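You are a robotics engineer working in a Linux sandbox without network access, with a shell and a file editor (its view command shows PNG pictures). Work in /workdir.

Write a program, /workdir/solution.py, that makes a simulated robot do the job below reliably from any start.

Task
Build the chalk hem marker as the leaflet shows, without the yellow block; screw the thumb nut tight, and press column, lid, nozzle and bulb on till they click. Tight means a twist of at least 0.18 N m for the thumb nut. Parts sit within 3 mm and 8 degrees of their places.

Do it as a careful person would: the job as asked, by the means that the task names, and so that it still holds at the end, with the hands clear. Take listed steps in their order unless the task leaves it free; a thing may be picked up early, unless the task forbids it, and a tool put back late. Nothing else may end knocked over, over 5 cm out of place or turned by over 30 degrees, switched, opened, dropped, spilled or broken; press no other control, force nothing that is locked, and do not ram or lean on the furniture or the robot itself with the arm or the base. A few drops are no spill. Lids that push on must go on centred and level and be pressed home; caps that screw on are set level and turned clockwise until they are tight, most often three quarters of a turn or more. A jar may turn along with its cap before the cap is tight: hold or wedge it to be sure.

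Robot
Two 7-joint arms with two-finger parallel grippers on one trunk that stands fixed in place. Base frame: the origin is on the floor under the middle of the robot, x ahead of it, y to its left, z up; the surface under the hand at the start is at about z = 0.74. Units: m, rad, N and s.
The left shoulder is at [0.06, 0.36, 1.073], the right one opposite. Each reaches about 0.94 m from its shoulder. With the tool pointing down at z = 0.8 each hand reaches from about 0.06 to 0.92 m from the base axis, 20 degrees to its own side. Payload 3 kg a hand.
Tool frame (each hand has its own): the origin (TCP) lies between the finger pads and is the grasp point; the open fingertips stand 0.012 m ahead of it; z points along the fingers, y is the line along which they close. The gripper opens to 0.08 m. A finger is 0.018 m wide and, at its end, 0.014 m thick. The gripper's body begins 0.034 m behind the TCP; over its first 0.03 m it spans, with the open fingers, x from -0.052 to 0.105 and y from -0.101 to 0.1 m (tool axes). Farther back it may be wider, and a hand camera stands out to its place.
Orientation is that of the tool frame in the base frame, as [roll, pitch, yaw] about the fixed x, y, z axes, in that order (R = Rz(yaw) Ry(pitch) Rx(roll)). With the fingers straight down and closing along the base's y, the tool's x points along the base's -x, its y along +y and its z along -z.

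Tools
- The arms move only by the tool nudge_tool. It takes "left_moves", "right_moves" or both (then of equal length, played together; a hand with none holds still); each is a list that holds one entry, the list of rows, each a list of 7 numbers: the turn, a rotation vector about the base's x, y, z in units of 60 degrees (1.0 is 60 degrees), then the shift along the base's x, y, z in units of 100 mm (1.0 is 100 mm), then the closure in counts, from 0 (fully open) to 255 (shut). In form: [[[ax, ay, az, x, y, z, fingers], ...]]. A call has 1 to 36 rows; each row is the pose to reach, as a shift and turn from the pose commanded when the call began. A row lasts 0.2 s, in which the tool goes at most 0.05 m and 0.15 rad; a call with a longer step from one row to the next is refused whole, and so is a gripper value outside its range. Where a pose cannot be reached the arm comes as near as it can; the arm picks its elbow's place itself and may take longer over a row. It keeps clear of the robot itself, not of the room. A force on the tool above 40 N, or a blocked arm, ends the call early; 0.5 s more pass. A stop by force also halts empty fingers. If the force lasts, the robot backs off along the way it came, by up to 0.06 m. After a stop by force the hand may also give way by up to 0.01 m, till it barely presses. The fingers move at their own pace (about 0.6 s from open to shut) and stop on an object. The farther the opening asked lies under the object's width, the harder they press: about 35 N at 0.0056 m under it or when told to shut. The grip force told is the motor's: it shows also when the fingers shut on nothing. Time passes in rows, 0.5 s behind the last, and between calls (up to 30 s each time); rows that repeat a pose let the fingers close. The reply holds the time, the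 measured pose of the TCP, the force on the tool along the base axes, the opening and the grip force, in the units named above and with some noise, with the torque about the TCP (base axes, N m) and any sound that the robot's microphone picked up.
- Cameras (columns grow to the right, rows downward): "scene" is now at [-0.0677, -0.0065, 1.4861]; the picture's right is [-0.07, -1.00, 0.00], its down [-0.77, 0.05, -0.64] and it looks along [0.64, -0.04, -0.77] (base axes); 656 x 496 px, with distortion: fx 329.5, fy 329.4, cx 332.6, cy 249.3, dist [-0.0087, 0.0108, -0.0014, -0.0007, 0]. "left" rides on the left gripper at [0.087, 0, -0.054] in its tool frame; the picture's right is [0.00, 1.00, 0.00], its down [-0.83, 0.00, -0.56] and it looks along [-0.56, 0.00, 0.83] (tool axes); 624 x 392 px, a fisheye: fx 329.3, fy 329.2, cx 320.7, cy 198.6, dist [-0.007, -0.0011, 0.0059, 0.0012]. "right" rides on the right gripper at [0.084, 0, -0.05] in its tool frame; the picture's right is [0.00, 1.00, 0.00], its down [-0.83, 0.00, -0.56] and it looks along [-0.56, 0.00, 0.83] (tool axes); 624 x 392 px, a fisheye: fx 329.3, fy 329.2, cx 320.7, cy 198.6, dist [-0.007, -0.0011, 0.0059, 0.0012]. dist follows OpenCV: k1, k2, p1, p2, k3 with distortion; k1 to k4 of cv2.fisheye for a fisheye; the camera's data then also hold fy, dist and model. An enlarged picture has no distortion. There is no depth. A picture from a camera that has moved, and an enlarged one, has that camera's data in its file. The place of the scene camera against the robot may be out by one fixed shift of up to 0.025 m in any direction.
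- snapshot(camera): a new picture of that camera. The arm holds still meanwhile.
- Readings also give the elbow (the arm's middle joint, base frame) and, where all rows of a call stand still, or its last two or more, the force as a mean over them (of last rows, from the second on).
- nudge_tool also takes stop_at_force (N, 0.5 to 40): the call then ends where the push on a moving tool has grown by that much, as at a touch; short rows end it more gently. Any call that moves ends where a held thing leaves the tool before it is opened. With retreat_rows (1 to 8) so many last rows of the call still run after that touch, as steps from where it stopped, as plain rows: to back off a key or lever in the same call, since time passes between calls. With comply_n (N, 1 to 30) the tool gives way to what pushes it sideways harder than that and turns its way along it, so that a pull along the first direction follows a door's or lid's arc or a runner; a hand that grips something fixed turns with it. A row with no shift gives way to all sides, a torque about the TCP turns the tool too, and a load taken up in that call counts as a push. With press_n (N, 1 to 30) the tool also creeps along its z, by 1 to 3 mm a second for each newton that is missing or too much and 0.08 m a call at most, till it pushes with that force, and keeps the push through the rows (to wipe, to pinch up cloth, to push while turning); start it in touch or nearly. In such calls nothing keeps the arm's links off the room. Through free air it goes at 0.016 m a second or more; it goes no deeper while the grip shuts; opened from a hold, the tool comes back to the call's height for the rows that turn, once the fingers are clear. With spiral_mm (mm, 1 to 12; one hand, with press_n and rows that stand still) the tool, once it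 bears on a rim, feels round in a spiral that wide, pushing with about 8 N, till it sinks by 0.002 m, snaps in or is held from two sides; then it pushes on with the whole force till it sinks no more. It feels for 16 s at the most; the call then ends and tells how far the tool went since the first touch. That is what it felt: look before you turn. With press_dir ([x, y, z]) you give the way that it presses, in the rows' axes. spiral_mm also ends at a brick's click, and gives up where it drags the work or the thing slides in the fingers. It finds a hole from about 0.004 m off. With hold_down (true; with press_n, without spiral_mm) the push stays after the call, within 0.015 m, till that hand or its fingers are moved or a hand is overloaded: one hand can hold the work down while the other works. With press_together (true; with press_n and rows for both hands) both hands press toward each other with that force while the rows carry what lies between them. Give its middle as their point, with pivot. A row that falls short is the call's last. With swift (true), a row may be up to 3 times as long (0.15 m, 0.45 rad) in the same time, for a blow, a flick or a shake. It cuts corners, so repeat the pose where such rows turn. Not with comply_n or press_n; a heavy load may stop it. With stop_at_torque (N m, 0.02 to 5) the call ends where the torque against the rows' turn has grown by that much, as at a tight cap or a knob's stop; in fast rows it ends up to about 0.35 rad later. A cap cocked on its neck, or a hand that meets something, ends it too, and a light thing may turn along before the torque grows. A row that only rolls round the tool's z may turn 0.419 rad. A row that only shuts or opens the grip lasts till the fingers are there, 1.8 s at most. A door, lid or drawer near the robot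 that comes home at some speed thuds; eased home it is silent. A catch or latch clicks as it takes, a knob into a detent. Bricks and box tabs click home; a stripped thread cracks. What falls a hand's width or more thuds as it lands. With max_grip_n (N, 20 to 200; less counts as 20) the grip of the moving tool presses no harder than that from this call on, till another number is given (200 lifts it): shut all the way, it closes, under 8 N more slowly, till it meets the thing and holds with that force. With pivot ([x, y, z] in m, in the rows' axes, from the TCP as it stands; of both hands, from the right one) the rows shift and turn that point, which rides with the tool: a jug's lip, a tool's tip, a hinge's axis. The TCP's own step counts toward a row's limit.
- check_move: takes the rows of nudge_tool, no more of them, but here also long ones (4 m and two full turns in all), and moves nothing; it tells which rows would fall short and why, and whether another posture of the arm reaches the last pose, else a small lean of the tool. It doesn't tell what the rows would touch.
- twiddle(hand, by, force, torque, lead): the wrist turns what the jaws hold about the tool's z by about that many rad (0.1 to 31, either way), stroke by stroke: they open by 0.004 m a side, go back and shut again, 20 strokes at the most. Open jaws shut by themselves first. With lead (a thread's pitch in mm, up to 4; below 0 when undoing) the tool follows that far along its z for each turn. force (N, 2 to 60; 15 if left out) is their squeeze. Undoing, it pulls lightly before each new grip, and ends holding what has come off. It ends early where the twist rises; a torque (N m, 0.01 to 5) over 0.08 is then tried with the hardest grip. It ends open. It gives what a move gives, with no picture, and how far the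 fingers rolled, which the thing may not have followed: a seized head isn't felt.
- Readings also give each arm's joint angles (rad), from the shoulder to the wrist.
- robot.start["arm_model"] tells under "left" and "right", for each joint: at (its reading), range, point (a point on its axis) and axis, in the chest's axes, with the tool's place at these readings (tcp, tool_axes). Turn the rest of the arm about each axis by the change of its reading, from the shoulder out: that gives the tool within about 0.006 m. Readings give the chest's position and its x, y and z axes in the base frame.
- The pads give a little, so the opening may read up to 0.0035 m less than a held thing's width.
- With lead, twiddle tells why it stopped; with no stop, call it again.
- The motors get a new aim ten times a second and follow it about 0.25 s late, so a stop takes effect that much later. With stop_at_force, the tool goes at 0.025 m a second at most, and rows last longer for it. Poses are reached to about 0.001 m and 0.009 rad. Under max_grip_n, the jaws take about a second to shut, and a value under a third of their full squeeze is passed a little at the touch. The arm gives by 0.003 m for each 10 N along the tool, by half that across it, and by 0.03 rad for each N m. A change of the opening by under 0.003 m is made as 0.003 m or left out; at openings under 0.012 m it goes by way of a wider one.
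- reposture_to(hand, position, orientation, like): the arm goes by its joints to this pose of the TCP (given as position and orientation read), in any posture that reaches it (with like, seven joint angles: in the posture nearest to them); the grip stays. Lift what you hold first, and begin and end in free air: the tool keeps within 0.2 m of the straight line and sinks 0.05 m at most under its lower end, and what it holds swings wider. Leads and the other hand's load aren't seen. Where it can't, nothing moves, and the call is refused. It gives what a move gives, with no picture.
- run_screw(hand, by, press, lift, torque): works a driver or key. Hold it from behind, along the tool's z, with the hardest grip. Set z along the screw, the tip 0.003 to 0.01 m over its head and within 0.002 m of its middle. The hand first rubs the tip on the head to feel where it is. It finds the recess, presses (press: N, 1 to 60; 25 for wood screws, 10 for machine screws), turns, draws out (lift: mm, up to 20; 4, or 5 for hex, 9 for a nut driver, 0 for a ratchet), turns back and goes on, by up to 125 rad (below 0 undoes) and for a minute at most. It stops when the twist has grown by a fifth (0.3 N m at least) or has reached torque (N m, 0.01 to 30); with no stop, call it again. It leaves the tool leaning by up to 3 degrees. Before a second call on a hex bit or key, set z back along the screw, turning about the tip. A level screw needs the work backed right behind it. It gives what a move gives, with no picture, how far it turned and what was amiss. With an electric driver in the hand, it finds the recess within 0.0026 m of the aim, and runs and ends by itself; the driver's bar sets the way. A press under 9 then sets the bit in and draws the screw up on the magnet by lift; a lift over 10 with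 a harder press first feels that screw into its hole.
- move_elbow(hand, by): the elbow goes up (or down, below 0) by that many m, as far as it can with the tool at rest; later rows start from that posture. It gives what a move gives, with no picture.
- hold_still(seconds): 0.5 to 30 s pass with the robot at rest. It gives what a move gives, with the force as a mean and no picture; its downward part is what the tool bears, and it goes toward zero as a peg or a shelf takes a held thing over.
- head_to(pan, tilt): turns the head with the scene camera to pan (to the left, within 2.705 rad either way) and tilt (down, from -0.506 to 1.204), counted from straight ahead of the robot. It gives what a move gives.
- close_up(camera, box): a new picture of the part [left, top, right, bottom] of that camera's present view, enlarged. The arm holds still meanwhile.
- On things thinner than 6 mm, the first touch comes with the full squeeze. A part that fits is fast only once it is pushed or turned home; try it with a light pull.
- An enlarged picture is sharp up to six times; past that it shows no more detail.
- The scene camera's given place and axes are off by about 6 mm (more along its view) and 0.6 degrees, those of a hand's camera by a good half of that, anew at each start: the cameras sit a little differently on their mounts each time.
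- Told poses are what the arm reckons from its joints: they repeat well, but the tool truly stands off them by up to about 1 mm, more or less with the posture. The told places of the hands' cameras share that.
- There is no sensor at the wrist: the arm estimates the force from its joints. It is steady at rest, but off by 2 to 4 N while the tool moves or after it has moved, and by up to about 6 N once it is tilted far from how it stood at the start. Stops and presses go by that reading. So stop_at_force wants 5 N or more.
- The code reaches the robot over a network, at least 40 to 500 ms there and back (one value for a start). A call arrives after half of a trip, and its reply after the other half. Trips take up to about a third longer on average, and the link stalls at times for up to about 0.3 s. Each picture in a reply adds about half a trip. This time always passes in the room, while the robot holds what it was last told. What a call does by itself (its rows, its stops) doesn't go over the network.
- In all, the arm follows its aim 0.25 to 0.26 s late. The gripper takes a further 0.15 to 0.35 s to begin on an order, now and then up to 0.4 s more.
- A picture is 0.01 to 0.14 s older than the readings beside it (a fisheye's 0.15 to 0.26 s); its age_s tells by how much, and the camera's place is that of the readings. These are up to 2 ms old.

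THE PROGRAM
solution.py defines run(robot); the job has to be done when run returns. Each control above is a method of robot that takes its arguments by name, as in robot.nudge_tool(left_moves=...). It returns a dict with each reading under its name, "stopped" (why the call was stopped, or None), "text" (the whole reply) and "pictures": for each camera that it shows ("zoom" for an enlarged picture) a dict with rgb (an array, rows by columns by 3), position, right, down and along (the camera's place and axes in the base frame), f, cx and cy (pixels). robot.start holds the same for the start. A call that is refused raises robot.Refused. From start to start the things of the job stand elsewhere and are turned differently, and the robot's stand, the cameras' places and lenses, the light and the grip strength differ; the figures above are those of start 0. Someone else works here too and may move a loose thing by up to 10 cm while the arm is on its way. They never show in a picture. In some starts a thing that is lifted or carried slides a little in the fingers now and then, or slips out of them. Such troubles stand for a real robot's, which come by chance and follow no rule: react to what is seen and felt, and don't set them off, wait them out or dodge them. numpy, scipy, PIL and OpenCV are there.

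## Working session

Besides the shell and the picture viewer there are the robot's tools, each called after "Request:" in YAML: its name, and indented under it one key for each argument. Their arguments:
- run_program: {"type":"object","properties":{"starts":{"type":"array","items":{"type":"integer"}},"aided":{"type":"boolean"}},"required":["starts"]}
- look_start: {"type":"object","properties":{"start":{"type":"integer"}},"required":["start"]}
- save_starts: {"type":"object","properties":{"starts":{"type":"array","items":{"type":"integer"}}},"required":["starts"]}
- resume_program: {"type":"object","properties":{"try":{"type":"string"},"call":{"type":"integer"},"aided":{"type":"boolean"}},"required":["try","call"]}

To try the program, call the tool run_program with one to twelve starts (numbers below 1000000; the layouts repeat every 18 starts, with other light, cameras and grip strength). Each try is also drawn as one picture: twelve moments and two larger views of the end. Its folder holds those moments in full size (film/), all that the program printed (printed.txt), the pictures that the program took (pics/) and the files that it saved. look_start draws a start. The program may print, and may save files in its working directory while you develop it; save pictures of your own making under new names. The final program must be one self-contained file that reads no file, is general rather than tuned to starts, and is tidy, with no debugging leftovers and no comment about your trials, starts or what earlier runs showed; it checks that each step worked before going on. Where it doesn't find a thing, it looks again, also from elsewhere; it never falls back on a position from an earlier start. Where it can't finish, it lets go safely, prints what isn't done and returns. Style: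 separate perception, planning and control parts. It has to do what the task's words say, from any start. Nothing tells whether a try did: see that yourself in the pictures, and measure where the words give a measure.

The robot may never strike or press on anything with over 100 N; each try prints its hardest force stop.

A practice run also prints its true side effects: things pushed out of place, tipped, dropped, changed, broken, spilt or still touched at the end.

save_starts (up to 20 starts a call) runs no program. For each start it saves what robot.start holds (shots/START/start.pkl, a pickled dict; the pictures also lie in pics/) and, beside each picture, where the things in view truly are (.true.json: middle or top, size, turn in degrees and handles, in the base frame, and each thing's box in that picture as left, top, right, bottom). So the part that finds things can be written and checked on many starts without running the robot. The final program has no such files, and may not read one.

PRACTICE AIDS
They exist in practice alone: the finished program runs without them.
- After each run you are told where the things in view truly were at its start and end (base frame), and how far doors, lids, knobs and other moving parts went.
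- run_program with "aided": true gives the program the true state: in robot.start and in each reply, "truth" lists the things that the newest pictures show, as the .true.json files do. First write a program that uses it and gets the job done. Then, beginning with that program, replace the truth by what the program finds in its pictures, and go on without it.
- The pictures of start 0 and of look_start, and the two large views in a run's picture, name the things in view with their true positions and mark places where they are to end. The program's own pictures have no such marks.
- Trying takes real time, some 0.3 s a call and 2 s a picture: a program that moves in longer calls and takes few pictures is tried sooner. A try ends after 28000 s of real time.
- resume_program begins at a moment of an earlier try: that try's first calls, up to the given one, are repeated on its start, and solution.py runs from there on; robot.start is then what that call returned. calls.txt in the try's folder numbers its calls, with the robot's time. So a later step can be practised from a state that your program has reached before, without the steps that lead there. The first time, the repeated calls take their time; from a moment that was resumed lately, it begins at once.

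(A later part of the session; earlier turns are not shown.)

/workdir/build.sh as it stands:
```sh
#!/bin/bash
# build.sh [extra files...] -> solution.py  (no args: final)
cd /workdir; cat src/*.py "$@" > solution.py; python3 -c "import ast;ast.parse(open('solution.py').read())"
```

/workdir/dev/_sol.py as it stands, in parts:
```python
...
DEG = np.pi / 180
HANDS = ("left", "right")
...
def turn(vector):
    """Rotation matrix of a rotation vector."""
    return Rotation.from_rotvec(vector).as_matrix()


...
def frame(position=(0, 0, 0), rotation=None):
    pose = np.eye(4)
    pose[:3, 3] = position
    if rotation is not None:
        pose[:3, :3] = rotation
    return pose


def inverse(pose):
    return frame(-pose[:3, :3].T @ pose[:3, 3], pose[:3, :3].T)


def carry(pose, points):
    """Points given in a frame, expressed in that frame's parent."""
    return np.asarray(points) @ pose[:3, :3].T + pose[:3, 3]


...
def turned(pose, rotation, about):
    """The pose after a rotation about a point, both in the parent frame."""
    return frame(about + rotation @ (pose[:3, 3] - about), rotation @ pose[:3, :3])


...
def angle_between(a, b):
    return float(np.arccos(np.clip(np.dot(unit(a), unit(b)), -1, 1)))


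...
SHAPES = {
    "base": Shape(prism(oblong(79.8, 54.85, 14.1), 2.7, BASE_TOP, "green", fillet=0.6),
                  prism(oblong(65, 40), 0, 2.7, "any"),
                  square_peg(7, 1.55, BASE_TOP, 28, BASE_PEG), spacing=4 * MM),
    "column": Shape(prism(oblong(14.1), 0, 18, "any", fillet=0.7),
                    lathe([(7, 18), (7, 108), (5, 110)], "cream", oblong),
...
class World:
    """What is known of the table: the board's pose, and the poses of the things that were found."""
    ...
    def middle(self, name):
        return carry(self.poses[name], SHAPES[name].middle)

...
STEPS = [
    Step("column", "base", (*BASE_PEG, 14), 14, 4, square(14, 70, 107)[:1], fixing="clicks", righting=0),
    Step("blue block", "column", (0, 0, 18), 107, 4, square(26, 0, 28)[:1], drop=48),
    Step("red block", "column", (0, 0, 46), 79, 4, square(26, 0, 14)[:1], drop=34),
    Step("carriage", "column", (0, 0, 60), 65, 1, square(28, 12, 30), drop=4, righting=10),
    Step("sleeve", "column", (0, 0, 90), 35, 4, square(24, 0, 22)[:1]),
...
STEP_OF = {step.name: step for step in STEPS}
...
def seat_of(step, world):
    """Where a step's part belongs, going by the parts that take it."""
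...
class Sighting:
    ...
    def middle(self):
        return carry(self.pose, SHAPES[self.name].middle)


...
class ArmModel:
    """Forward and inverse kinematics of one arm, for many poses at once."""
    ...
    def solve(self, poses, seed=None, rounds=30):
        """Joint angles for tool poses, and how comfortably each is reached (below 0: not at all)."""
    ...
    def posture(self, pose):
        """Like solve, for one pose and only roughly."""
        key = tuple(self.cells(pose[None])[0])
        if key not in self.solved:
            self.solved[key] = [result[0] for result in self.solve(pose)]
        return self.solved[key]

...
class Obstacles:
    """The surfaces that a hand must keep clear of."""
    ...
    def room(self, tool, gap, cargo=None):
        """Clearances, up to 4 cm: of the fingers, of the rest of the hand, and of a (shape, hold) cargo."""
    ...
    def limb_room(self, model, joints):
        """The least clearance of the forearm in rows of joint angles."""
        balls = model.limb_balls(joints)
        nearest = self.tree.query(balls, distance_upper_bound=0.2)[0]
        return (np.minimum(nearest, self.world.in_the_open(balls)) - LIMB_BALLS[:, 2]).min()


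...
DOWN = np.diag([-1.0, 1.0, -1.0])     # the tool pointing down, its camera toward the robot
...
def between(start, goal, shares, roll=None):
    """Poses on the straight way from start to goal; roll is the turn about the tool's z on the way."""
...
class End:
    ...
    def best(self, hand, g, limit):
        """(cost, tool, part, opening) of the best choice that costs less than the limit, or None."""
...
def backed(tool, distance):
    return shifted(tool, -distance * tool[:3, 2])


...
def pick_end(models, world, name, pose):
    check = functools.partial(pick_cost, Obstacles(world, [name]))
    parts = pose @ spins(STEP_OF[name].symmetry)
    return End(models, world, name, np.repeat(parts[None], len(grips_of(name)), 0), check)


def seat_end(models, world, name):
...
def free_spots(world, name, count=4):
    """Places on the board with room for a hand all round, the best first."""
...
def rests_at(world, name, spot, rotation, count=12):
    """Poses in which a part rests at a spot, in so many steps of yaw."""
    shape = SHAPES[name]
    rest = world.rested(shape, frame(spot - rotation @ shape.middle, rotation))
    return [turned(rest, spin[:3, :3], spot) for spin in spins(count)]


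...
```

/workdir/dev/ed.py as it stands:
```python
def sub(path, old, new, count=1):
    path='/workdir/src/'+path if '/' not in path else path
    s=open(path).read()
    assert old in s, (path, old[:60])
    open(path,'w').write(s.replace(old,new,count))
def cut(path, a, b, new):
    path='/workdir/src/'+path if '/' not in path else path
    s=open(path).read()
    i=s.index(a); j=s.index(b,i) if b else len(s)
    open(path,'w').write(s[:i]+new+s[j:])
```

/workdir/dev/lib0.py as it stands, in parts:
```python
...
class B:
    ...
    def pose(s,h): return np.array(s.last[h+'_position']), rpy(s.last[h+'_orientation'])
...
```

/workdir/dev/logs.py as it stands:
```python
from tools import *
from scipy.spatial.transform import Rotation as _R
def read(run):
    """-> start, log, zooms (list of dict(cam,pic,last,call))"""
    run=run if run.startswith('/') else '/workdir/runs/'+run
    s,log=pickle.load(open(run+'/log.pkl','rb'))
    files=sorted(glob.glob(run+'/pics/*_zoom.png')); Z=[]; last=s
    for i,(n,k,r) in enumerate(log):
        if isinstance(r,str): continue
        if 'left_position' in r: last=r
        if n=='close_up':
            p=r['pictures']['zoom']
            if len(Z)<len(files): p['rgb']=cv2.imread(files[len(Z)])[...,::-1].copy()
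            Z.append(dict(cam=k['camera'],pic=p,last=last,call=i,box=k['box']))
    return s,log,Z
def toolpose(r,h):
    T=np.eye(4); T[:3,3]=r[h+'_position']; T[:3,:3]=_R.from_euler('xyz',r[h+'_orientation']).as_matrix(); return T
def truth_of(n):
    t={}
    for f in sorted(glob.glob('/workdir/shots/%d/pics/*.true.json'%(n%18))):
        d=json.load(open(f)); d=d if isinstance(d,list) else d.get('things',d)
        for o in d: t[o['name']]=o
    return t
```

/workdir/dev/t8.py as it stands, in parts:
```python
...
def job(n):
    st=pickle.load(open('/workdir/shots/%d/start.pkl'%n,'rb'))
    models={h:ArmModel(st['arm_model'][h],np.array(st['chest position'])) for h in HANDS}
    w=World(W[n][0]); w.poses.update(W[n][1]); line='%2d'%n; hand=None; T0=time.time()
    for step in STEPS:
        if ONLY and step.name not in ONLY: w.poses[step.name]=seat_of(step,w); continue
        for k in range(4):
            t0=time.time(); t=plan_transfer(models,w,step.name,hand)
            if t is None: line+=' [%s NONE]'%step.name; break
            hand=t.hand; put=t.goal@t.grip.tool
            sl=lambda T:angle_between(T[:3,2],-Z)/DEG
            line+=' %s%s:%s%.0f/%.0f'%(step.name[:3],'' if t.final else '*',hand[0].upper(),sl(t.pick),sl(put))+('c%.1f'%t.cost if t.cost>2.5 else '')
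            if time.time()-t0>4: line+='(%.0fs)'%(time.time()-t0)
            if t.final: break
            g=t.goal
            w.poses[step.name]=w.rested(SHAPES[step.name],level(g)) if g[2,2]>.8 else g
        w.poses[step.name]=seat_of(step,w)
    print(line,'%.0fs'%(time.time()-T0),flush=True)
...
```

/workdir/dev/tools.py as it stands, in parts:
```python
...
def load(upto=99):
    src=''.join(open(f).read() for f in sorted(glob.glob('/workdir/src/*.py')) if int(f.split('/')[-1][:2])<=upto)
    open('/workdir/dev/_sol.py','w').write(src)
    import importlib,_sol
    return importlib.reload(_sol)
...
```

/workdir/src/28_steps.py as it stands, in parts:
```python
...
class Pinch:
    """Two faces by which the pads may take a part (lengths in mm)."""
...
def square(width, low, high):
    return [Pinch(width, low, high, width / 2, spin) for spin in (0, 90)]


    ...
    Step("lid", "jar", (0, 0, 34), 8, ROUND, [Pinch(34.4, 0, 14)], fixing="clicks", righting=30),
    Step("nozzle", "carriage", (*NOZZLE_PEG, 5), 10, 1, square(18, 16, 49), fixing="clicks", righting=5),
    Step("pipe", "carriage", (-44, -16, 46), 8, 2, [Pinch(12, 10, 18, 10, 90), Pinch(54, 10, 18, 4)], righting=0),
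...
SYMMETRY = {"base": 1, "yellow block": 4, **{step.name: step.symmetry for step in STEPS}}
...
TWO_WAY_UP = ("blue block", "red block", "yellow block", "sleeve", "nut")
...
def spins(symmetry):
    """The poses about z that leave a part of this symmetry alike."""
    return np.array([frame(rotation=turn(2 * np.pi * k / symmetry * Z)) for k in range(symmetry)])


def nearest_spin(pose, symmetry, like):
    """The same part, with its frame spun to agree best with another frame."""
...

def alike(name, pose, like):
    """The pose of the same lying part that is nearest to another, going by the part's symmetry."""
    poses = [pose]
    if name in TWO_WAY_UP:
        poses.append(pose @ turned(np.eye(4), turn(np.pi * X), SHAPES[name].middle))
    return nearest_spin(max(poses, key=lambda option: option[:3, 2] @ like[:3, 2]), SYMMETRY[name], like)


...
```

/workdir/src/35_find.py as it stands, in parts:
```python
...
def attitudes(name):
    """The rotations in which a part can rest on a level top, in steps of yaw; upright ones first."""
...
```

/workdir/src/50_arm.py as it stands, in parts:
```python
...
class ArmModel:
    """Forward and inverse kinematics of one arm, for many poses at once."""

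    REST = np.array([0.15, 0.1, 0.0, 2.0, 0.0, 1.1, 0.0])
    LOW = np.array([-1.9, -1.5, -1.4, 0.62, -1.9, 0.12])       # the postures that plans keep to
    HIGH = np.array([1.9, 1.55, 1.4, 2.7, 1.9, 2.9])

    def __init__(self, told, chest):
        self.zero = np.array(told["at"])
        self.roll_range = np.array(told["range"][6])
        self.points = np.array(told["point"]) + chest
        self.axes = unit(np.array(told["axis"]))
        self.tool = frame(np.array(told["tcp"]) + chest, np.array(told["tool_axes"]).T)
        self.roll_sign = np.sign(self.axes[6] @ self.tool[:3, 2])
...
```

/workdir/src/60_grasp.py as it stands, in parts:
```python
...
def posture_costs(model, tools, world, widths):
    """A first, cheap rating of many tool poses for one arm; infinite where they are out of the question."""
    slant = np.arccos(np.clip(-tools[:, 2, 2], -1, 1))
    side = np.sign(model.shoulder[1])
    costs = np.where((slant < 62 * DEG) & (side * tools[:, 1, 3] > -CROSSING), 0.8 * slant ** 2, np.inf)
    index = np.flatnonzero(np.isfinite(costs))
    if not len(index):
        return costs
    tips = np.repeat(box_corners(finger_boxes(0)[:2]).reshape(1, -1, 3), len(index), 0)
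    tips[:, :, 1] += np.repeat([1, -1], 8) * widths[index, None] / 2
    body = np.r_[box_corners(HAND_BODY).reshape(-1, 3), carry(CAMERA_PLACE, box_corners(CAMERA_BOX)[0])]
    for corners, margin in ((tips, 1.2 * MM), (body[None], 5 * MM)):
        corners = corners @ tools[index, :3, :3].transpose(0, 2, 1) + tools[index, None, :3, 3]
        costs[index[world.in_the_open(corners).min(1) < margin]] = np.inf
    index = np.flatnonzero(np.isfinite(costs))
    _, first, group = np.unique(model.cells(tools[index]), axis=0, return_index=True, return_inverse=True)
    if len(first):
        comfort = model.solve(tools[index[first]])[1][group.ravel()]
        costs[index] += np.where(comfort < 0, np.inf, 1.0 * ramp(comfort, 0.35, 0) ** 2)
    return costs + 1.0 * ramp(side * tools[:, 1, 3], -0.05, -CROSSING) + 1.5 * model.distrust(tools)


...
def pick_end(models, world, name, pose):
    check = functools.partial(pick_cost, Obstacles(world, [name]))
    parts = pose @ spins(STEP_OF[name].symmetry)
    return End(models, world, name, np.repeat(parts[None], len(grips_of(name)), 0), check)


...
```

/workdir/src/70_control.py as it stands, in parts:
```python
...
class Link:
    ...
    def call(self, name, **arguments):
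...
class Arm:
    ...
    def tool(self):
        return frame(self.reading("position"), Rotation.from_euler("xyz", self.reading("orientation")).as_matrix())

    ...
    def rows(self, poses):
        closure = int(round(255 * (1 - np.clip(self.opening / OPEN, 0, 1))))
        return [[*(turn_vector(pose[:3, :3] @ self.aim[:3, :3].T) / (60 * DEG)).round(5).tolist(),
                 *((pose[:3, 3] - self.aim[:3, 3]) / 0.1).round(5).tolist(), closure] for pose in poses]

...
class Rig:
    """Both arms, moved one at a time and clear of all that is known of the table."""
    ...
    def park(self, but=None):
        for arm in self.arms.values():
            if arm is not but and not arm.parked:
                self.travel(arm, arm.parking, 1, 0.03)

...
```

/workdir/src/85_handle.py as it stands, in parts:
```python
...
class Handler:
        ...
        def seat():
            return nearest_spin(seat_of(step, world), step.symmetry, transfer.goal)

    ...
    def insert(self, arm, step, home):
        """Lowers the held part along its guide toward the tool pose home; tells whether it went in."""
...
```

```bash
cd /workdir/dev && cat > t15.py <<'E'
from logs import *
S=load(60)
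from _sol import *
np.set_printoptions(linewidth=200,legacy='1.25',suppress=True)
W=pickle.load(open('worlds.pkl','rb'))
def setup(n,name):
    st=pickle.load(open('/workdir/shots/%d/start.pkl'%n,'rb'))
    models={h:ArmModel(st['arm_model'][h],np.array(st['chest position'])) for h in HANDS}
    w=World(W[n][0]); w.poses.update(W[n][1])
    for step in STEPS:
        if step.name==name: break
        w.poses[step.name]=seat_of(step,w); w.built.append(step.name)
    return models,w
if __name__=='__main__':
  for a in sys.argv[1:]:
    n,name=a.split(':'); n=int(n); name=[k for k in STEP_OF if k.startswith(name)][0]
    models,w=setup(n,name); pose=w.poses[name]
    print('==',n,name,'mid',w.middle(name).round(3),'in board',carry(inverse(w.board),w.middle(name)).round(3),'z',pose[:3,2].round(2),'y',pose[:3,1].round(2),'low',(carry(pose,SHAPES[name].corners)[:,2]).min().round(4),'base',w.middle('base').round(2))
    own=carry(pose,SHAPES[name].points)
    print('  near',{o:round(cKDTree(carry(w.poses[o],SHAPES[o].points)).query(own)[0].min()*1e3) for o in w.poses if o!=name and cKDTree(carry(w.poses[o],SHAPES[o].points)).query(own)[0].min()<0.06})
    pick=pick_end(models,w,name,pose); seat=seat_end(models,w,name)
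    for h in HANDS:
        fin=[g for g in range(len(pick.grips)) if np.isfinite(pick.bounds[h][g].min())]
        ok=[g for g in fin if pick.best(h,g,20)]
        oks=[g for g in range(len(pick.grips)) if np.isfinite(seat.bounds[h][g].min()) and seat.best(h,g,20)]
        lean=lambda g:round(angle_between(pick.grips[g].tool[:3,2],-Z)/DEG)
        print('  ',h,'bounds ok',len(fin),'of',len(pick.grips),'pick ok',len(ok),sorted({lean(g) for g in ok}),'seat ok',sorted({lean(g) for g in oks}),'both',len(set(ok)&set(oks)))
        if fin and not ok:
            ob=Obstacles(w,[name]); R=[]
            for g in fin:
                for k in np.flatnonzero(np.isfinite(pick.bounds[h][g])):
                    T=pick.tools[g,k]; R.append((*np.min([ob.room(backed(T,d),pick.grips[g].width+0.006)[:2] for d in (0,.015,.035,.055)],0),ob.limb_room(models[h],models[h].posture(T)[0]),lean(g)))
            R=np.array(R); R[:,:3]*=1e3; print('     best',R[np.argsort(-np.min(R[:,:3]-(1.2,1.5,15),1))[:3]].round(1).tolist())
E
export OMP_NUM_THREADS=1 OPENBLAS_NUM_THREADS=1; time python3 t15.py 1:blue 3:noz 7:pipe 9:noz 11:pipe 10:bulb
```

```text
== 1 blue block mid [0.466 0.281 0.756] in board [-0.179  0.223  0.007] z [-0.92  0.32 -0.23] y [ 0.34  0.94 -0.04] low 0.7392 base [0.68 0.06 0.76]
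  near {'sleeve': 42}
   left bounds ok 84 of 612 pick ok 57 [112, 135] seat ok [0, 12, 22, 33, 45, 56] both 0
   right bounds ok 0 of 612 pick ok 0 [] seat ok [0, 12, 22, 33, 45, 56] both 0
== 3 nozzle mid [ 0.368 -0.323  0.759] in board [-0.128 -0.332  0.01 ] z [-1.   -0.   -0.01] y [-0.    1.   -0.09] low 0.7483 base [0.53 0.01 0.76]
  near {'pipe': 52}
   left bounds ok 0 of 1887 pick ok 0 [] seat ok [0, 12, 22, 33, 45] both 0
   right bounds ok 0 of 1887 pick ok 0 [] seat ok [0, 12, 22, 33, 45] both 0
== 7 pipe mid [ 0.461 -0.262  0.759] in board [-0.153 -0.207  0.01 ] z [ 0.12 -0.07 -0.99] y [0.99 0.08 0.12] low 0.7459 base [0.56 0.03 0.76]
  near {}
   left bounds ok 0 of 1007 pick ok 0 [] seat ok [0, 12, 22, 33, 45, 56] both 0
   right bounds ok 23 of 1007 pick ok 23 [135, 158] seat ok [0, 12, 22, 33, 45, 56] both 0
== 9 nozzle mid [ 0.565 -0.314  0.76 ] in board [ 0.019 -0.274  0.011] z [ 0.03  1.   -0.01] y [ 1.   -0.03 -0.08] low 0.7486 base [ 0.59 -0.04  0.76]
  near {'rests': 16, 'pipe': 31}
   left bounds ok 0 of 1887 pick ok 0 [] seat ok [0, 12, 22, 33, 45, 56] both 0
   right bounds ok 105 of 1887 pick ok 0 [] seat ok [0, 12, 22, 33, 45] both 0
     best [[0.0, 30.6, 115.6, 90.0], [0.0, 33.6, 115.6, 90.0], [0.0, 30.6, 115.6, 90.0]]
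== 11 pipe mid [ 0.527 -0.387  0.756] in board [-0.02  -0.396  0.007] z [-0.9   0.38  0.2 ] y [-0.43 -0.86 -0.27] low 0.7437 base [0.59 0.01 0.76]
  near {}
   left bounds ok 0 of 1007 pick ok 0 [] seat ok [0, 12, 22, 33, 45, 56] both 0
   right bounds ok 13 of 1007 pick ok 5 [68, 80, 90] seat ok [0, 12, 22, 33, 45, 56] both 0
== 10 bulb mid [0.86  0.065 0.757] in board [0.218 0.02  0.008] z [0.78 0.54 0.3 ] y [-0.4   0.07  0.91] low 0.7399 base [0.68 0.05 0.76]
  near {'leaflet': 3}
   left bounds ok 183 of 2170 pick ok 0 [] seat ok [0, 12, 22, 25, 28, 33, 41, 45, 50, 56, 60] both 0
     best [[2.5, 7.6, -7.6, 81.0], [3.5, 0.3, -7.6, 81.0], [1.8, 0.0, -7.6, 81.0]]
   right bounds ok 0 of 2170 pick ok 0 [] seat ok [0, 12, 22, 25, 28, 33, 41, 45, 50, 56, 60] both 0
real	1m47.338s
user	1m47.098s
sys	0m0.200s
```

```bash
cd /workdir && cat > dev/x_probe.py <<'E'

def _run(robot):
    rig=Rig(robot); link=rig.link; rig.park(); out=[]
    ArmModel.LOW=np.array([-2.8,-1.7,-2.8,0.15,-2.8,-0.5]); ArmModel.HIGH=np.array([2.8,1.7,2.8,3.0,2.8,3.1])
    arm=rig.arms['right']; m=arm.model
    def probe(pose,label):
        q,c=m.solve(pose); rows=between(arm.aim,pose,np.linspace(0,1,9)[1:],roll=None)
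        r=link.call('check_move',right_moves=[arm.rows(rows)])
        print(label,q[0].round(2),round(c[0],2),r['text'][:230].replace('\n',' '))
    for d,sl,yaw in [(0.30,0,0),(0.30,0,90),(0.30,0,-90),(0.34,0,0),(0.34,0,90),(0.38,0,0),(0.38,20,0),(0.38,20,90),(0.42,35,0),(0.42,35,90),(0.5,45,0),(0.5,45,90),(0.6,60,0),(0.6,60,90),(0.6,80,0),(0.7,60,0),(0.7,90,0),(0.3,-20,0),(0.3,-45,0),(0.45,-45,0),(0.5,-80,0),(0.7,-90,0),(0.9,-30,0),(0.84,0,0),(0.82,0,0),(0.8,0,0)]:
        pose=frame((0.06+d,-0.33,0.77),turn(-sl*DEG*Y)@turn(yaw*DEG*Z)@DOWN)
        probe(pose,(d,sl,yaw,pose[:3,2].round(2).tolist()))
E
./build.sh dev/tail.py dev/x_probe.py
```

```text
(no output)
```

Request:
run_program:
  starts: [12]
  aided: true

```text
start 12: the program ran to its end; ended at 13 s after 28 calls; force stops 0; side effects: none; picture: runs/018_start12/film.png
truly, at the start (base frame, m): hem marker base middle [0.537, -0.036, 0.763], turned -88.0 degrees; blue gauge block middle [0.357, 0.218, 0.763], turned 162.0 degrees; red gauge block middle [0.43, 0.209, 0.756], turned -98.0 degrees; marker carriage middle [0.406, 0.11, 0.764], turned 177.0 degrees; top sleeve middle [0.568, 0.161, 0.76], turned -64.0 degrees; chalk jar middle [0.356, -0.09, 0.77], turned -13.0 degrees; chalk sieve middle [0.477, -0.243, 0.755], turned 72.0 degrees; feed pipe middle [0.355, -0.283, 0.759], turned -174.0 degrees; scale column middle [0.582, 0.116, 0.811], turned -88.0 degrees; thumb nut middle [0.549, 0.289, 0.754], turned 107.0 degrees; jar lid middle [0.383, -0.371, 0.756], turned 1.0 degrees; fan nozzle middle [0.597, -0.368, 0.76], turned -176.0 degrees; puffer bulb middle [0.625, -0.12, 0.766], turned 129.0 degrees; yellow gauge block middle [0.579, 0.206, 0.759],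 turned -78.0 degrees; hem marker work board middle [0.497, -0.037, 0.75], turned -88.0 degrees; hem marker leaflet middle [0.812, 0.065, 0.873], turned -94.0 degrees
truly, at the end (base frame, m): hem marker base middle [0.537, -0.036, 0.763], turned -88.0 degrees; blue gauge block middle [0.357, 0.218, 0.763], turned 162.0 degrees; red gauge block middle [0.43, 0.209, 0.756], turned -98.0 degrees; marker carriage middle [0.406, 0.11, 0.764], turned 177.0 degrees; top sleeve middle [0.568, 0.161, 0.76], turned -64.0 degrees; chalk jar middle [0.356, -0.09, 0.77], turned -13.0 degrees; chalk sieve middle [0.477, -0.243, 0.755], turned 72.0 degrees; feed pipe middle [0.355, -0.283, 0.759], turned -174.0 degrees; scale column middle [0.582, 0.116, 0.811], turned -88.0 degrees; thumb nut middle [0.549, 0.289, 0.754], turned 107.0 degrees; jar lid middle [0.383, -0.371, 0.756], turned 1.0 degrees; fan nozzle middle [0.597, -0.368, 0.76], turned -176.0 degrees; puffer bulb middle [0.625, -0.12, 0.766], turned 129.0 degrees; yellow gauge block middle [0.579, 0.206, 0.759], turned -78.0 degrees
.122 rad; no clear posture reaches the last pose from here; it does with the tool turned by [0.0, -0.262, 0.0] rad about th
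(0.6, 80, 0, [0.98, 0.0, -0.17]) [ 1.3   1.8  -1.    2.26  0.44 -0.6   1.43] -1.0 right hand would fall short: row 6, 7, 8 (row 6: joint 5 at its end (1 is at the shoulder); short by 0.004 m and 0.017 rad; another posture of the arm reaches the last pose)
(0.7, 60, 0, [0.87, 0.0, -0.5]) [ 0.14  1.05 -0.09  1.9   0.05 -0.6   0.08] -1.0 right hand would fall short: row 8 (row 8: joint 5 at its end (1 is at the shoulder); short by 0.009 m and 0.035 rad; no clear posture reaches the last pose from here; it does with the tool turned by [-0.14, 0.0, -0.227] rad about
(0.7, 90, 0, [1.0, 0.0, -0.0]) [ 0.98  1.8  -1.13  1.74  0.67 -0.6   1.07] -1.0 right hand would fall short: row 6, 7, 8 (row 6: joint 5 at its end (1 is at the shoulder); short by 0.019 m and 0.087 rad; another posture of the arm reaches the last pose)
(0.3, -20, 0, [-0.34, 0.0, -0.94]) [ 0.1   0.23 -0.01  2.77  0.07  0.5   0.03] 0.23 every row is in reach
(0.3, -45, 0, [-0.71, 0.0, -0.71]) [ 0.09  0.42 -0.01  2.45  0.07  1.05  0.02] 0.55 every row is in reach
(0.45, -45, 0, [-0.71, 0.0, -0.71]) [ 0.07  0.69 -0.02  1.9   0.05  1.33  0.02] 1.01 every row is in reach
(0.5, -80, 0, [-0.98, 0.0, -0.17]) [ 0.04  1.42 -0.    0.75  0.05  2.37  0.05] 0.28 every row is in reach
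(0.7, -90, 0, [-1.0, 0.0, -0.0]) [-0.    1.5   0.09  0.46 -0.    2.47  0.1 ] -1.0 right hand would fall short: row 4, 5, 6, 7, 8 (row 4: the arm is stretched; short by 0.005 m and 0.017 rad; no clear posture reaches the last pose from here)
(0.9, -30, 0, [-0.5, 0.0, -0.87]) [ 0.03  1.41  0.02  0.46 -0.    1.52  0.03] -1.0 right hand would fall short: row 5, 6, 7, 8 (row 5: the arm is stretched; short by 0.045 m and 0.052 rad; no clear posture reaches the last pose from here)
(0.84, 0, 0, [0.0, 0.0, -1.0]) [ 0.04  1.39 -0.    0.57  0.    1.16  0.03] -1.0 right hand would fall short: row 7, 8 (row 7: the arm is stretched; short by 0.004 m and 0.0 rad; no clear posture reaches the last pose from here)
(0.82, 0, 0, [0.0, 0.0, -1.0]) [ 0.04  1.38 -0.    0.59  0.    1.16  0.04] -1.0 right hand would fall short: row 8 (row 8: the arm is stretched; short by 0.027 m and 0.0 rad; no clear posture reaches the last pose from here; it does with the tool turned by [0.0, -0.524, 0.0] rad about the base axes)
(0.8, 0, 0, [0.0, 0.0, -1.0]) [ 0.04  1.41 -0.01  0.53  0.01  1.2   0.04] 0.29 every row is in reach
real 30 s, cpu 1 s
```

```bash
cd /workdir && cut -c1-330 runs/018_start12/printed.txt
```

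```text
(0.3, 0, 0, [0.0, 0.0, -1.0]) [ 0.1   0.21  0.    2.97  0.01 -0.04  0.09] 0.03 every row is in reach
(0.3, 0, 90, [0.0, 0.0, -1.0]) [ 0.1   0.21  0.    2.97  0.01 -0.04 -1.48] 0.03 every row is in reach
(0.3, 0, -90, [0.0, 0.0, -1.0]) [ 0.1   0.21  0.    2.97  0.01 -0.04  1.67] 0.03 every row is in reach
(0.34, 0, 0, [0.0, 0.0, -1.0]) [ 0.1   0.25 -0.    2.86  0.02  0.03  0.07] 0.14 every row is in reach
(0.34, 0, 90, [0.0, 0.0, -1.0]) [ 0.1   0.25 -0.    2.86  0.02  0.03 -1.5 ] 0.14 every row is in reach
(0.38, 0, 0, [0.0, 0.0, -1.0]) [ 0.09  0.3  -0.01  2.74  0.03  0.1   0.06] 0.26 every row is in reach
(0.38, 20, 0, [0.34, 0.0, -0.94]) [ 0.15  0.43 -0.04  2.87  0.05 -0.5   0.07] -0.0 every row is in reach
(0.38, 20, 90, [0.34, 0.0, -0.94]) [ 0.15  0.43 -0.04  2.87  0.05 -0.5  -1.5 ] -0.0 every row is in reach
(0.42, 35, 0, [0.57, 0.0, -0.82]) [ 0.19  0.6  -0.07  2.81  0.05 -0.6   0.1 ] -1.0 every row is in reach
(0.42, 35, 90, [0.57, 0.0, -0.82]) [ 0.19  0.6  -0.07  2.81  0.05 -0.6  -1.48] -1.0 every row is in reach
(0.5, 45, 0, [0.71, 0.0, -0.71]) [ 0.19  0.72 -0.09  2.6   0.05 -0.6   0.11] -1.0 every row is in reach
(0.5, 45, 90, [0.71, 0.0, -0.71]) [ 0.19  0.72 -0.09  2.6   0.05 -0.6  -1.48] -1.0 every row is in reach
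(0.6, 60, 0, [0.87, 0.0, -0.5]) [ 0.23  0.91 -0.15  2.31  0.06 -0.6   0.17] -1.0 right hand would fall short: row 8 (row 8: joint 5 at its end (1 is at the shoulder); short by 0.023 m and 0.087 rad; no clear posture reaches the last pose from here; it does with the tool turned by [-0.14, 0.0, -0.227] rad about
(0.6, 60, 90, [0.87, 0.0, -0.5]) [ 0.23  0.91 -0.15  2.31  0.06 -0.6  -1.44] -1.0 right hand would fall short: row 8 (row 8: joint 5 at its end (1 is at the shoulder); short by 0.02 m and 0.122 rad; no clear posture reaches the last pose from here; it does with the tool turned by [0.0, -0.262, 0.0] rad about th
(0.6, 80, 0, [0.98, 0.0, -0.17]) [ 1.3   1.8  -1.    2.26  0.44 -0.6   1.43] -1.0 right hand would fall short: row 6, 7, 8 (row 6: joint 5 at its end (1 is at the shoulder); short by 0.004 m and 0.017 rad; another posture of the arm reaches the last pose)
(0.7, 60, 0, [0.87, 0.0, -0.5]) [ 0.14  1.05 -0.09  1.9   0.05 -0.6   0.08] -1.0 right hand would fall short: row 8 (row 8: joint 5 at its end (1 is at the shoulder); short by 0.009 m and 0.035 rad; no clear posture reaches the last pose from here; it does with the tool turned by [-0.14, 0.0, -0.227] rad about
(0.7, 90, 0, [1.0, 0.0, -0.0]) [ 0.98  1.8  -1.13  1.74  0.67 -0.6   1.07] -1.0 right hand would fall short: row 6, 7, 8 (row 6: joint 5 at its end (1 is at the shoulder); short by 0.019 m and 0.087 rad; another posture of the arm reaches the last pose)
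(0.3, -20, 0, [-0.34, 0.0, -0.94]) [ 0.1   0.23 -0.01  2.77  0.07  0.5   0.03] 0.23 every row is in reach
(0.3, -45, 0, [-0.71, 0.0, -0.71]) [ 0.09  0.42 -0.01  2.45  0.07  1.05  0.02] 0.55 every row is in reach
(0.45, -45, 0, [-0.71, 0.0, -0.71]) [ 0.07  0.69 -0.02  1.9   0.05  1.33  0.02] 1.01 every row is in reach
(0.5, -80, 0, [-0.98, 0.0, -0.17]) [ 0.04  1.42 -0.    0.75  0.05  2.37  0.05] 0.28 every row is in reach
(0.7, -90, 0, [-1.0, 0.0, -0.0]) [-0.    1.5   0.09  0.46 -0.    2.47  0.1 ] -1.0 right hand would fall short: row 4, 5, 6, 7, 8 (row 4: the arm is stretched; short by 0.005 m and 0.017 rad; no clear posture reaches the last pose from here)
(0.9, -30, 0, [-0.5, 0.0, -0.87]) [ 0.03  1.41  0.02  0.46 -0.    1.52  0.03] -1.0 right hand would fall short: row 5, 6, 7, 8 (row 5: the arm is stretched; short by 0.045 m and 0.052 rad; no clear posture reaches the last pose from here)
(0.84, 0, 0, [0.0, 0.0, -1.0]) [ 0.04  1.39 -0.    0.57  0.    1.16  0.03] -1.0 right hand would fall short: row 7, 8 (row 7: the arm is stretched; short by 0.004 m and 0.0 rad; no clear posture reaches the last pose from here)
(0.82, 0, 0, [0.0, 0.0, -1.0]) [ 0.04  1.38 -0.    0.59  0.    1.16  0.04] -1.0 right hand would fall short: row 8 (row 8: the arm is stretched; short by 0.027 m and 0.0 rad; no clear posture reaches the last pose from here; it does with the tool turned by [0.0, -0.524, 0.0] rad about the base axes)
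(0.8, 0, 0, [0.0, 0.0, -1.0]) [ 0.04  1.41 -0.01  0.53  0.01  1.2   0.04] 0.29 every row is in reach
real 30 s, cpu 1 s
```

```bash
cd /workdir && python3 - <<'E'
import sys; sys.path.insert(0,'dev')
from ed import *
sub('50_arm.py','[-1.9, -1.5, -1.4, 0.62, -1.9, 0.12]','[-1.9, -1.5, -1.4, 0.62, -1.9, -0.3]')
sub('50_arm.py','[1.9, 1.55, 1.4, 2.7, 1.9, 2.9]','[1.9, 1.55, 1.4, 2.98, 1.9, 2.9]')
sub('60_grasp.py','slant < 62 * DEG','slant < 92 * DEG')
sub('60_grasp.py','''    parts = pose @ spins(STEP_OF[name].symmetry)
''','''    parts = np.concatenate([way @ spins(STEP_OF[name].symmetry) for way in ways_up(name, pose) if way[2, 2] > -0.7 or way is pose])
''')
sub('28_steps.py','''def alike(name, pose, like):
    """The pose of the same lying part that is nearest to another, going by the part's symmetry."""
    poses = [pose]
    if name in TWO_WAY_UP:
        poses.append(pose @ turned(np.eye(4), turn(np.pi * X), SHAPES[name].middle))
    return nearest_spin(max(poses, key=lambda option: option[:3, 2] @ like[:3, 2]), SYMMETRY[name], like)
''','''def ways_up(name, pose):
    """A part's pose, and that pose turned over if the part is alike both ways up."""
    return [pose] + [pose @ turned(np.eye(4), turn(np.pi * X), SHAPES[name].middle)] * (name in TWO_WAY_UP)


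def alike(name, pose, like):
    """The pose of the same lying part that is nearest to another, going by the part's symmetry."""
    return nearest_spin(max(ways_up(name, pose), key=lambda way: way[:3, 2] @ like[:3, 2]), SYMMETRY[name], like)
''')
sub('28_steps.py','''10, 1, square(18, 16, 49), fixing="clicks", righting=5),''','''10, 1,
         square(18, 16, 49) + [Pinch(49, 15.5, 33.5, 9, spin, 90) for spin in (0, 90)], fixing="clicks", righting=5),''')
E
cd dev; sed -i 's/w.poses\[step.name\]=seat_of(step,w); continue/w.poses[step.name]=seat_of(step,w); w.built.append(step.name); continue/' t8.py;  export OMP_NUM_THREADS=1 OPENBLAS_NUM_THREADS=1; time ONLY="nozzle,pipe,bulb,jar,sieve" timeout 560 python3 t8.py 3 9 7 11 10 6 14 17
```

```text
 3 jar:R0/1 sie:R2/1(4s) noz*:R22/22(19s) noz*:R22/68c2.6(5s) noz:R0/1 pip:R1/1 bul:R15/68(8s) 40s
 9 jar:R0/0 sie:R1/0 noz*:R4/19(21s) noz*:R19/4(15s) noz*:R22/68c2.6(5s) noz:R12/12 pip:R1/0 bul:L41/33 50s
 7 jar:R0/0 sie:R0/0 noz*:R23/68c2.9(4s) noz:R0/0 [pipe NONE] bul:L7/80(27s) 38s
11 jar:R0/0 sie:R0/0 noz*:R23/68c2.8(6s) noz:R12/12 [pipe NONE] bul:L10/81c4.5(36s) 52s
 6 jar:R9/12 sie:R0/0 noz*:R22/68(5s) noz:R0/0 pip:R1/0 bul:R30/60c5.8(28s) 38s
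14 jar:R12/12 sie*:R6/6(8s) sie:L11/79c3.4(11s) noz*:R22/56(6s) noz:L0/1 pip:R22/23 bul:R14/68(21s) 49s
17 jar*:R12/11(15s) jar:L45/44 sie:R0/1 noz*:R12/75c4.3(5s) noz:R0/1 pip:R1/1 bul:L32/44 27s
10 jar:L0/0 sie:R0/0 noz*:R34/56(6s) noz:R0/0 pip:R7/0 [bulb NONE] 291s
real	6m8.920s
user	9m8.260s
sys	0m29.646s
```

```bash
cd /workdir/dev && cat > t16.py <<'E'
from t15 import *
models,w=setup(11,'pipe'); name='pipe'
print([r[2].round(2) for r in attitudes(name)])
pose=w.poses[name]; lying = max(attitudes(name), key=lambda rotation: rotation[2] @ pose[2, :3]); print(lying[2],pose[2,:3])
seat=seat_end(models,w,name); G=seat.grips
lean=lambda g:(round(G[g].width*1e3),round(angle_between(G[g].tool[:3,2],-Z)/DEG))
for h in HANDS:
    oks={g:seat.best(h,g,20) for g in range(len(G)) if np.isfinite(seat.bounds[h][g].min())}
    D={}
    for g,b in oks.items():
        if b: D[lean(g)]=min(D.get(lean(g),9),round(b[0],1))
    print(h,'seat',D)
spots=free_spots(w,name); print(np.round(spots,2))
for rest in rests_at(w,name,spots[0],lying,8)[:4]:
    pick=pick_end(models,w,name,rest)
    for h in HANDS:
        D={}
        for g in range(len(G)):
            b=np.isfinite(pick.bounds[h][g].min()) and pick.best(h,g,20)
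            if b: D[lean(g)]=min(D.get(lean(g),9),round(b[0]+G[g].cost,1))
        print(rest[:3,2].round(1),h,D)
E
export OMP_NUM_THREADS=1 OPENBLAS_NUM_THREADS=1; time python3 t16.py; sed -n '/^def attitudes/,/^@dataclass/p' ../src/35_find.py
```

```text
[array([0., 0., 1.]), array([0., 0., 1.]), array([0., 0., 1.]), array([0., 0., 1.]), array([0., 0., 1.]), array([0., 0., 1.]), array([0., 0., 1.]), array([0., 0., 1.]), array([0., 0., 1.]), array([0., 0., 1.]), array([0., 0., 1.]), array([0., 0., 1.]), array([0., 0., 1.]), array([0., 0., 1.]), array([-1.,  0.,  0.]), array([-1.,  0.,  0.]), array([-1.,  0.,  0.]), array([-1.,  0.,  0.]), array([-1.,  0.,  0.]), array([-1.,  0.,  0.]), array([-1.,  0.,  0.]), array([-1.,  0.,  0.]), array([-1.,  0.,  0.]), array([-1.,  0.,  0.]), array([-1.,  0.,  0.]), array([-1.,  0.,  0.]), array([-1.,  0.,  0.]), array([-1.,  0.,  0.]), array([-1.,  0.,  0.]), array([-1.,  0.,  0.]), array([-1.,  0.,  0.]), array([-1.,  0.,  0.]), array([-1.,  0.,  0.]), array([-1.,  0.,  0.]), array([-1.,  0.,  0.]), array([-1.,  0.,  0.]), array([-1.,  0.,  0.]), array([-1.,  0.,  0.]), array([-1.,  0.,  0.]), array([-1.,  0.,  0.]), array([-1.,  0.,  0.]), array([-1.,  0.,  0.]), array([ 0.,  0., -1.]), array([ 0.,  0., -1.]), array([ 0.,  0., -1.]), array([ 0.,  0., -1.]), array([ 0.,  0., -1.]), array([ 0.,  0., -1.]), array([ 0.,  0., -1.]), array([ 0.,  0., -1.]), array([ 0.,  0., -1.]), array([ 0.,  0., -1.]), array([ 0.,  0., -1.]), array([ 0.,  0., -1.]), array([ 0.,  0., -1.]), array([ 0.,  0., -1.]), array([ 0.  , -0.88,  0.47]), array([ 0.  , -0.88,  0.47]), array([ 0.  , -0.88,  0.47]), array([ 0.  , -0.88,  0.47]), array([ 0.  , -0.88,  0.47]), array([ 0.  , -0.88,  0.47]), array([ 0.  , -0.88,  0.47]), array([ 0.  , -0.88,  0.47]),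 array([ 0.  , -0.88,  0.47]), array([ 0.  , -0.88,  0.47]), array([ 0.  , -0.88,  0.47]), array([ 0.  , -0.88,  0.47]), array([ 0.  , -0.88,  0.47]), array([ 0.  , -0.88,  0.47]), array([ 0.  , -0.88,  0.47]), array([ 0.  , -0.88,  0.47]), array([ 0.  , -0.88,  0.47]), array([ 0.  , -0.88,  0.47]), array([ 0.  , -0.88,  0.47]), array([ 0.  , -0.88,  0.47]), array([ 0.  , -0.88,  0.47]), array([ 0.  , -0.88,  0.47]), array([ 0.  , -0.88,  0.47]), array([ 0.  , -0.88,  0.47]), array([ 0.  , -0.88,  0.47]), array([ 0.  , -0.88,  0.47]), array([ 0.  , -0.88,  0.47]), array([ 0.  , -0.88,  0.47]), array([ 0., -1.,  0.]), array([ 0., -1.,  0.]), array([ 0., -1.,  0.]), array([ 0., -1.,  0.]), array([ 0., -1.,  0.]), array([ 0., -1.,  0.]), array([ 0., -1.,  0.]), array([ 0., -1.,  0.]), array([ 0., -1.,  0.]), array([ 0., -1.,  0.]), array([ 0., -1.,  0.]), array([ 0., -1.,  0.]), array([ 0., -1.,  0.]), array([ 0., -1.,  0.]), array([ 0., -1.,  0.]), array([ 0., -1.,  0.]), array([ 0., -1.,  0.]), array([ 0., -1.,  0.]), array([ 0., -1.,  0.]), array([ 0., -1.,  0.]), array([ 0., -1.,  0.]), array([ 0., -1.,  0.]), array([ 0., -1.,  0.]), array([ 0., -1.,  0.]), array([ 0., -1.,  0.]), array([ 0., -1.,  0.]), array([ 0., -1.,  0.]), array([ 0., -1.,  0.])]
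[-1.  0.  0.] [-0.94231209 -0.26726533  0.20153699]
left seat {(12, 45): 0.7, (12, 33): 0.3, (12, 22): 0.1, (12, 12): 0.0, (12, 0): 0.2, (54, 80): 2.4, (54, 68): 1.4, (54, 56): 1.2, (54, 45): 0.9, (54, 33): 0.7, (54, 22): 0.4, (54, 12): 0.1, (54, 0): 0.0}
right seat {(12, 45): 0.7, (12, 33): 0.3, (12, 22): 0.1, (12, 12): 0.0, (12, 0): 0.2, (54, 56): 1.2, (54, 45): 0.9, (54, 33): 0.7, (54, 22): 0.4, (54, 12): 0.1, (54, 0): 0.0, (54, 68): 1.5}
[[ 0.49 -0.17  0.75]
 [ 0.51 -0.27  0.75]
 [ 0.46  0.17  0.75]
 [ 0.43 -0.33  0.75]]
[ 0.8 -0.6  0. ] left {(54, 112): 3.0, (54, 90): 2.2, (54, 80): 2.4, (54, 68): 2.7}
[ 0.8 -0.6  0. ] right {(54, 90): 1.5, (54, 80): 1.7, (54, 68): 2.1, (54, 112): 2.2}
[1.  0.1 0. ] left {(54, 112): 2.9, (54, 90): 2.1, (54, 80): 2.7, (54, 68): 3.6}
[1.  0.1 0. ] right {(54, 90): 1.5, (54, 80): 1.7, (54, 68): 2.1}
[0.6 0.8 0. ] left {(54, 80): 2.8, (54, 68): 3.6, (54, 90): 2.1, (54, 112): 2.8}
[0.6 0.8 0. ] right {(54, 112): 3.1, (54, 90): 1.5, (54, 80): 1.7, (54, 68): 2.1}
[-0.1  1.   0. ] left {(54, 68): 2.8, (54, 80): 2.6, (54, 90): 2.1, (54, 112): 2.8}
[-0.1  1.   0. ] right {(54, 112): 2.2, (54, 90): 1.5, (54, 80): 1.7, (54, 68): 2.1}
def attitudes(name):
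    """The rotations in which a part can rest on a level top, in steps of yaw; upright ones first."""
    shape, symmetry = SHAPES[name], SYMMETRY[name]
    hull = ConvexHull(shape.corners)
    planes = hull.equations
    depth = -(planes[:, :3] @ shape.points.mean(0) + planes[:, 3])
    feet = shape.points.mean(0) + depth[:, None] * planes[:, :3]
    stable = np.flatnonzero((feet @ planes[:, :3].T + planes[:, 3]).max(1) < 1e-7)
    downs = [-Z]
    for down in planes[stable[np.argsort(depth[stable])], :3]:
        alike = spins(symmetry)[:, :3, :3] @ down
        if name in TWO_WAY_UP:
            alike = np.r_[alike, alike * (1, 1, -1)]
        if (alike @ np.array(downs).T).max() < np.cos(14 * DEG):
            downs.append(down)
    count = 4 * int(np.clip(shape.radius / (4 * MM), 5, 9))
    rotations = []
    for down in downs:
        lay = turn(np.pi * X) if down[2] > 0.999 else swing(down, -Z)
        yaws = np.arange(count) * 2 * np.pi / count
        if abs(down[2]) > 0.999:
            yaws = yaws[:max(count // symmetry, 1)]
        rotations += [turn(yaw * Z) @ lay for yaw in yaws]
    return rotations


@dataclass
real	0m11.960s
user	0m11.861s
sys	0m0.052s
```

```bash
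cd /workdir && for s in 0 3 7 9 12 16 17; do echo "$s: $(grep twist runs/016_start$s/notes.txt | awk '{printf "%s%s ", ($3>1?"L":""), $5}')"; done; grep -h "nut" runs/016_start7/printed.txt | head; grep -h "guide column" runs/016_*/notes.txt | awk '{print $4}' | sort | tr '\n' ' '
```

```text
0: L0.06 L0.01 L0.04 L0.02 L-0.04 L0.01 L0.08 L-0.14 -0.01 0.02 L-0.1 0.42 0.43 
3: L0.0 L0.05 L0.01 L-0.04 L0.02 L0.03 L0.03 L-0.02 0.02 0.0 L0.04 0.5 0.51 
7: L0.0 L-0.03 L-0.03 L0.06 L-0.07 L0.03 L-0.06 L0.12 0.14 -0.03 0.03 0.03 0.0 -0.07 0.0 0.03 0.07 0.02 L0.05 0.35 0.15 0.44 
9: L-0.01 L0.04 L0.01 L-0.02 L0.04 L-0.02 L-0.07 L0.02 0.0 -0.01 L-0.03 0.5 0.46 
12: L-0.01 L-0.01 L0.13 L-0.02 L-0.35 L0.2 L0.02 L-0.01 L0.1 L0.17 0.32 0.21 0.01 0.32 
16: L-0.06 L-0.05 L0.01 L0.0 L-0.07 L-0.06 L0.06 L-0.06 0.08 0.04 L0.23 0.43 0.21 0.53 
17: L-0.05 L0.04 L-0.01 L0.02 L0.0 L0.02 L0.0 L-0.18 0.0 0.0 L0.06 0.06 0.13 0.18 0.32 0.13 -0.04 0.28 
0.38 0.54 0.58 0.66 0.73 0.82 0.87 0.88 0.89 0.9 0.91 0.93 0.94 0.94 0.95 0.95 0.96 0.96 0.97 0.97 0.97 0.97 0.97 0.98 0.98 0.98 0.98 0.98 0.99 0.99 0.99 0.99 1.0 1.0 1.0 
```

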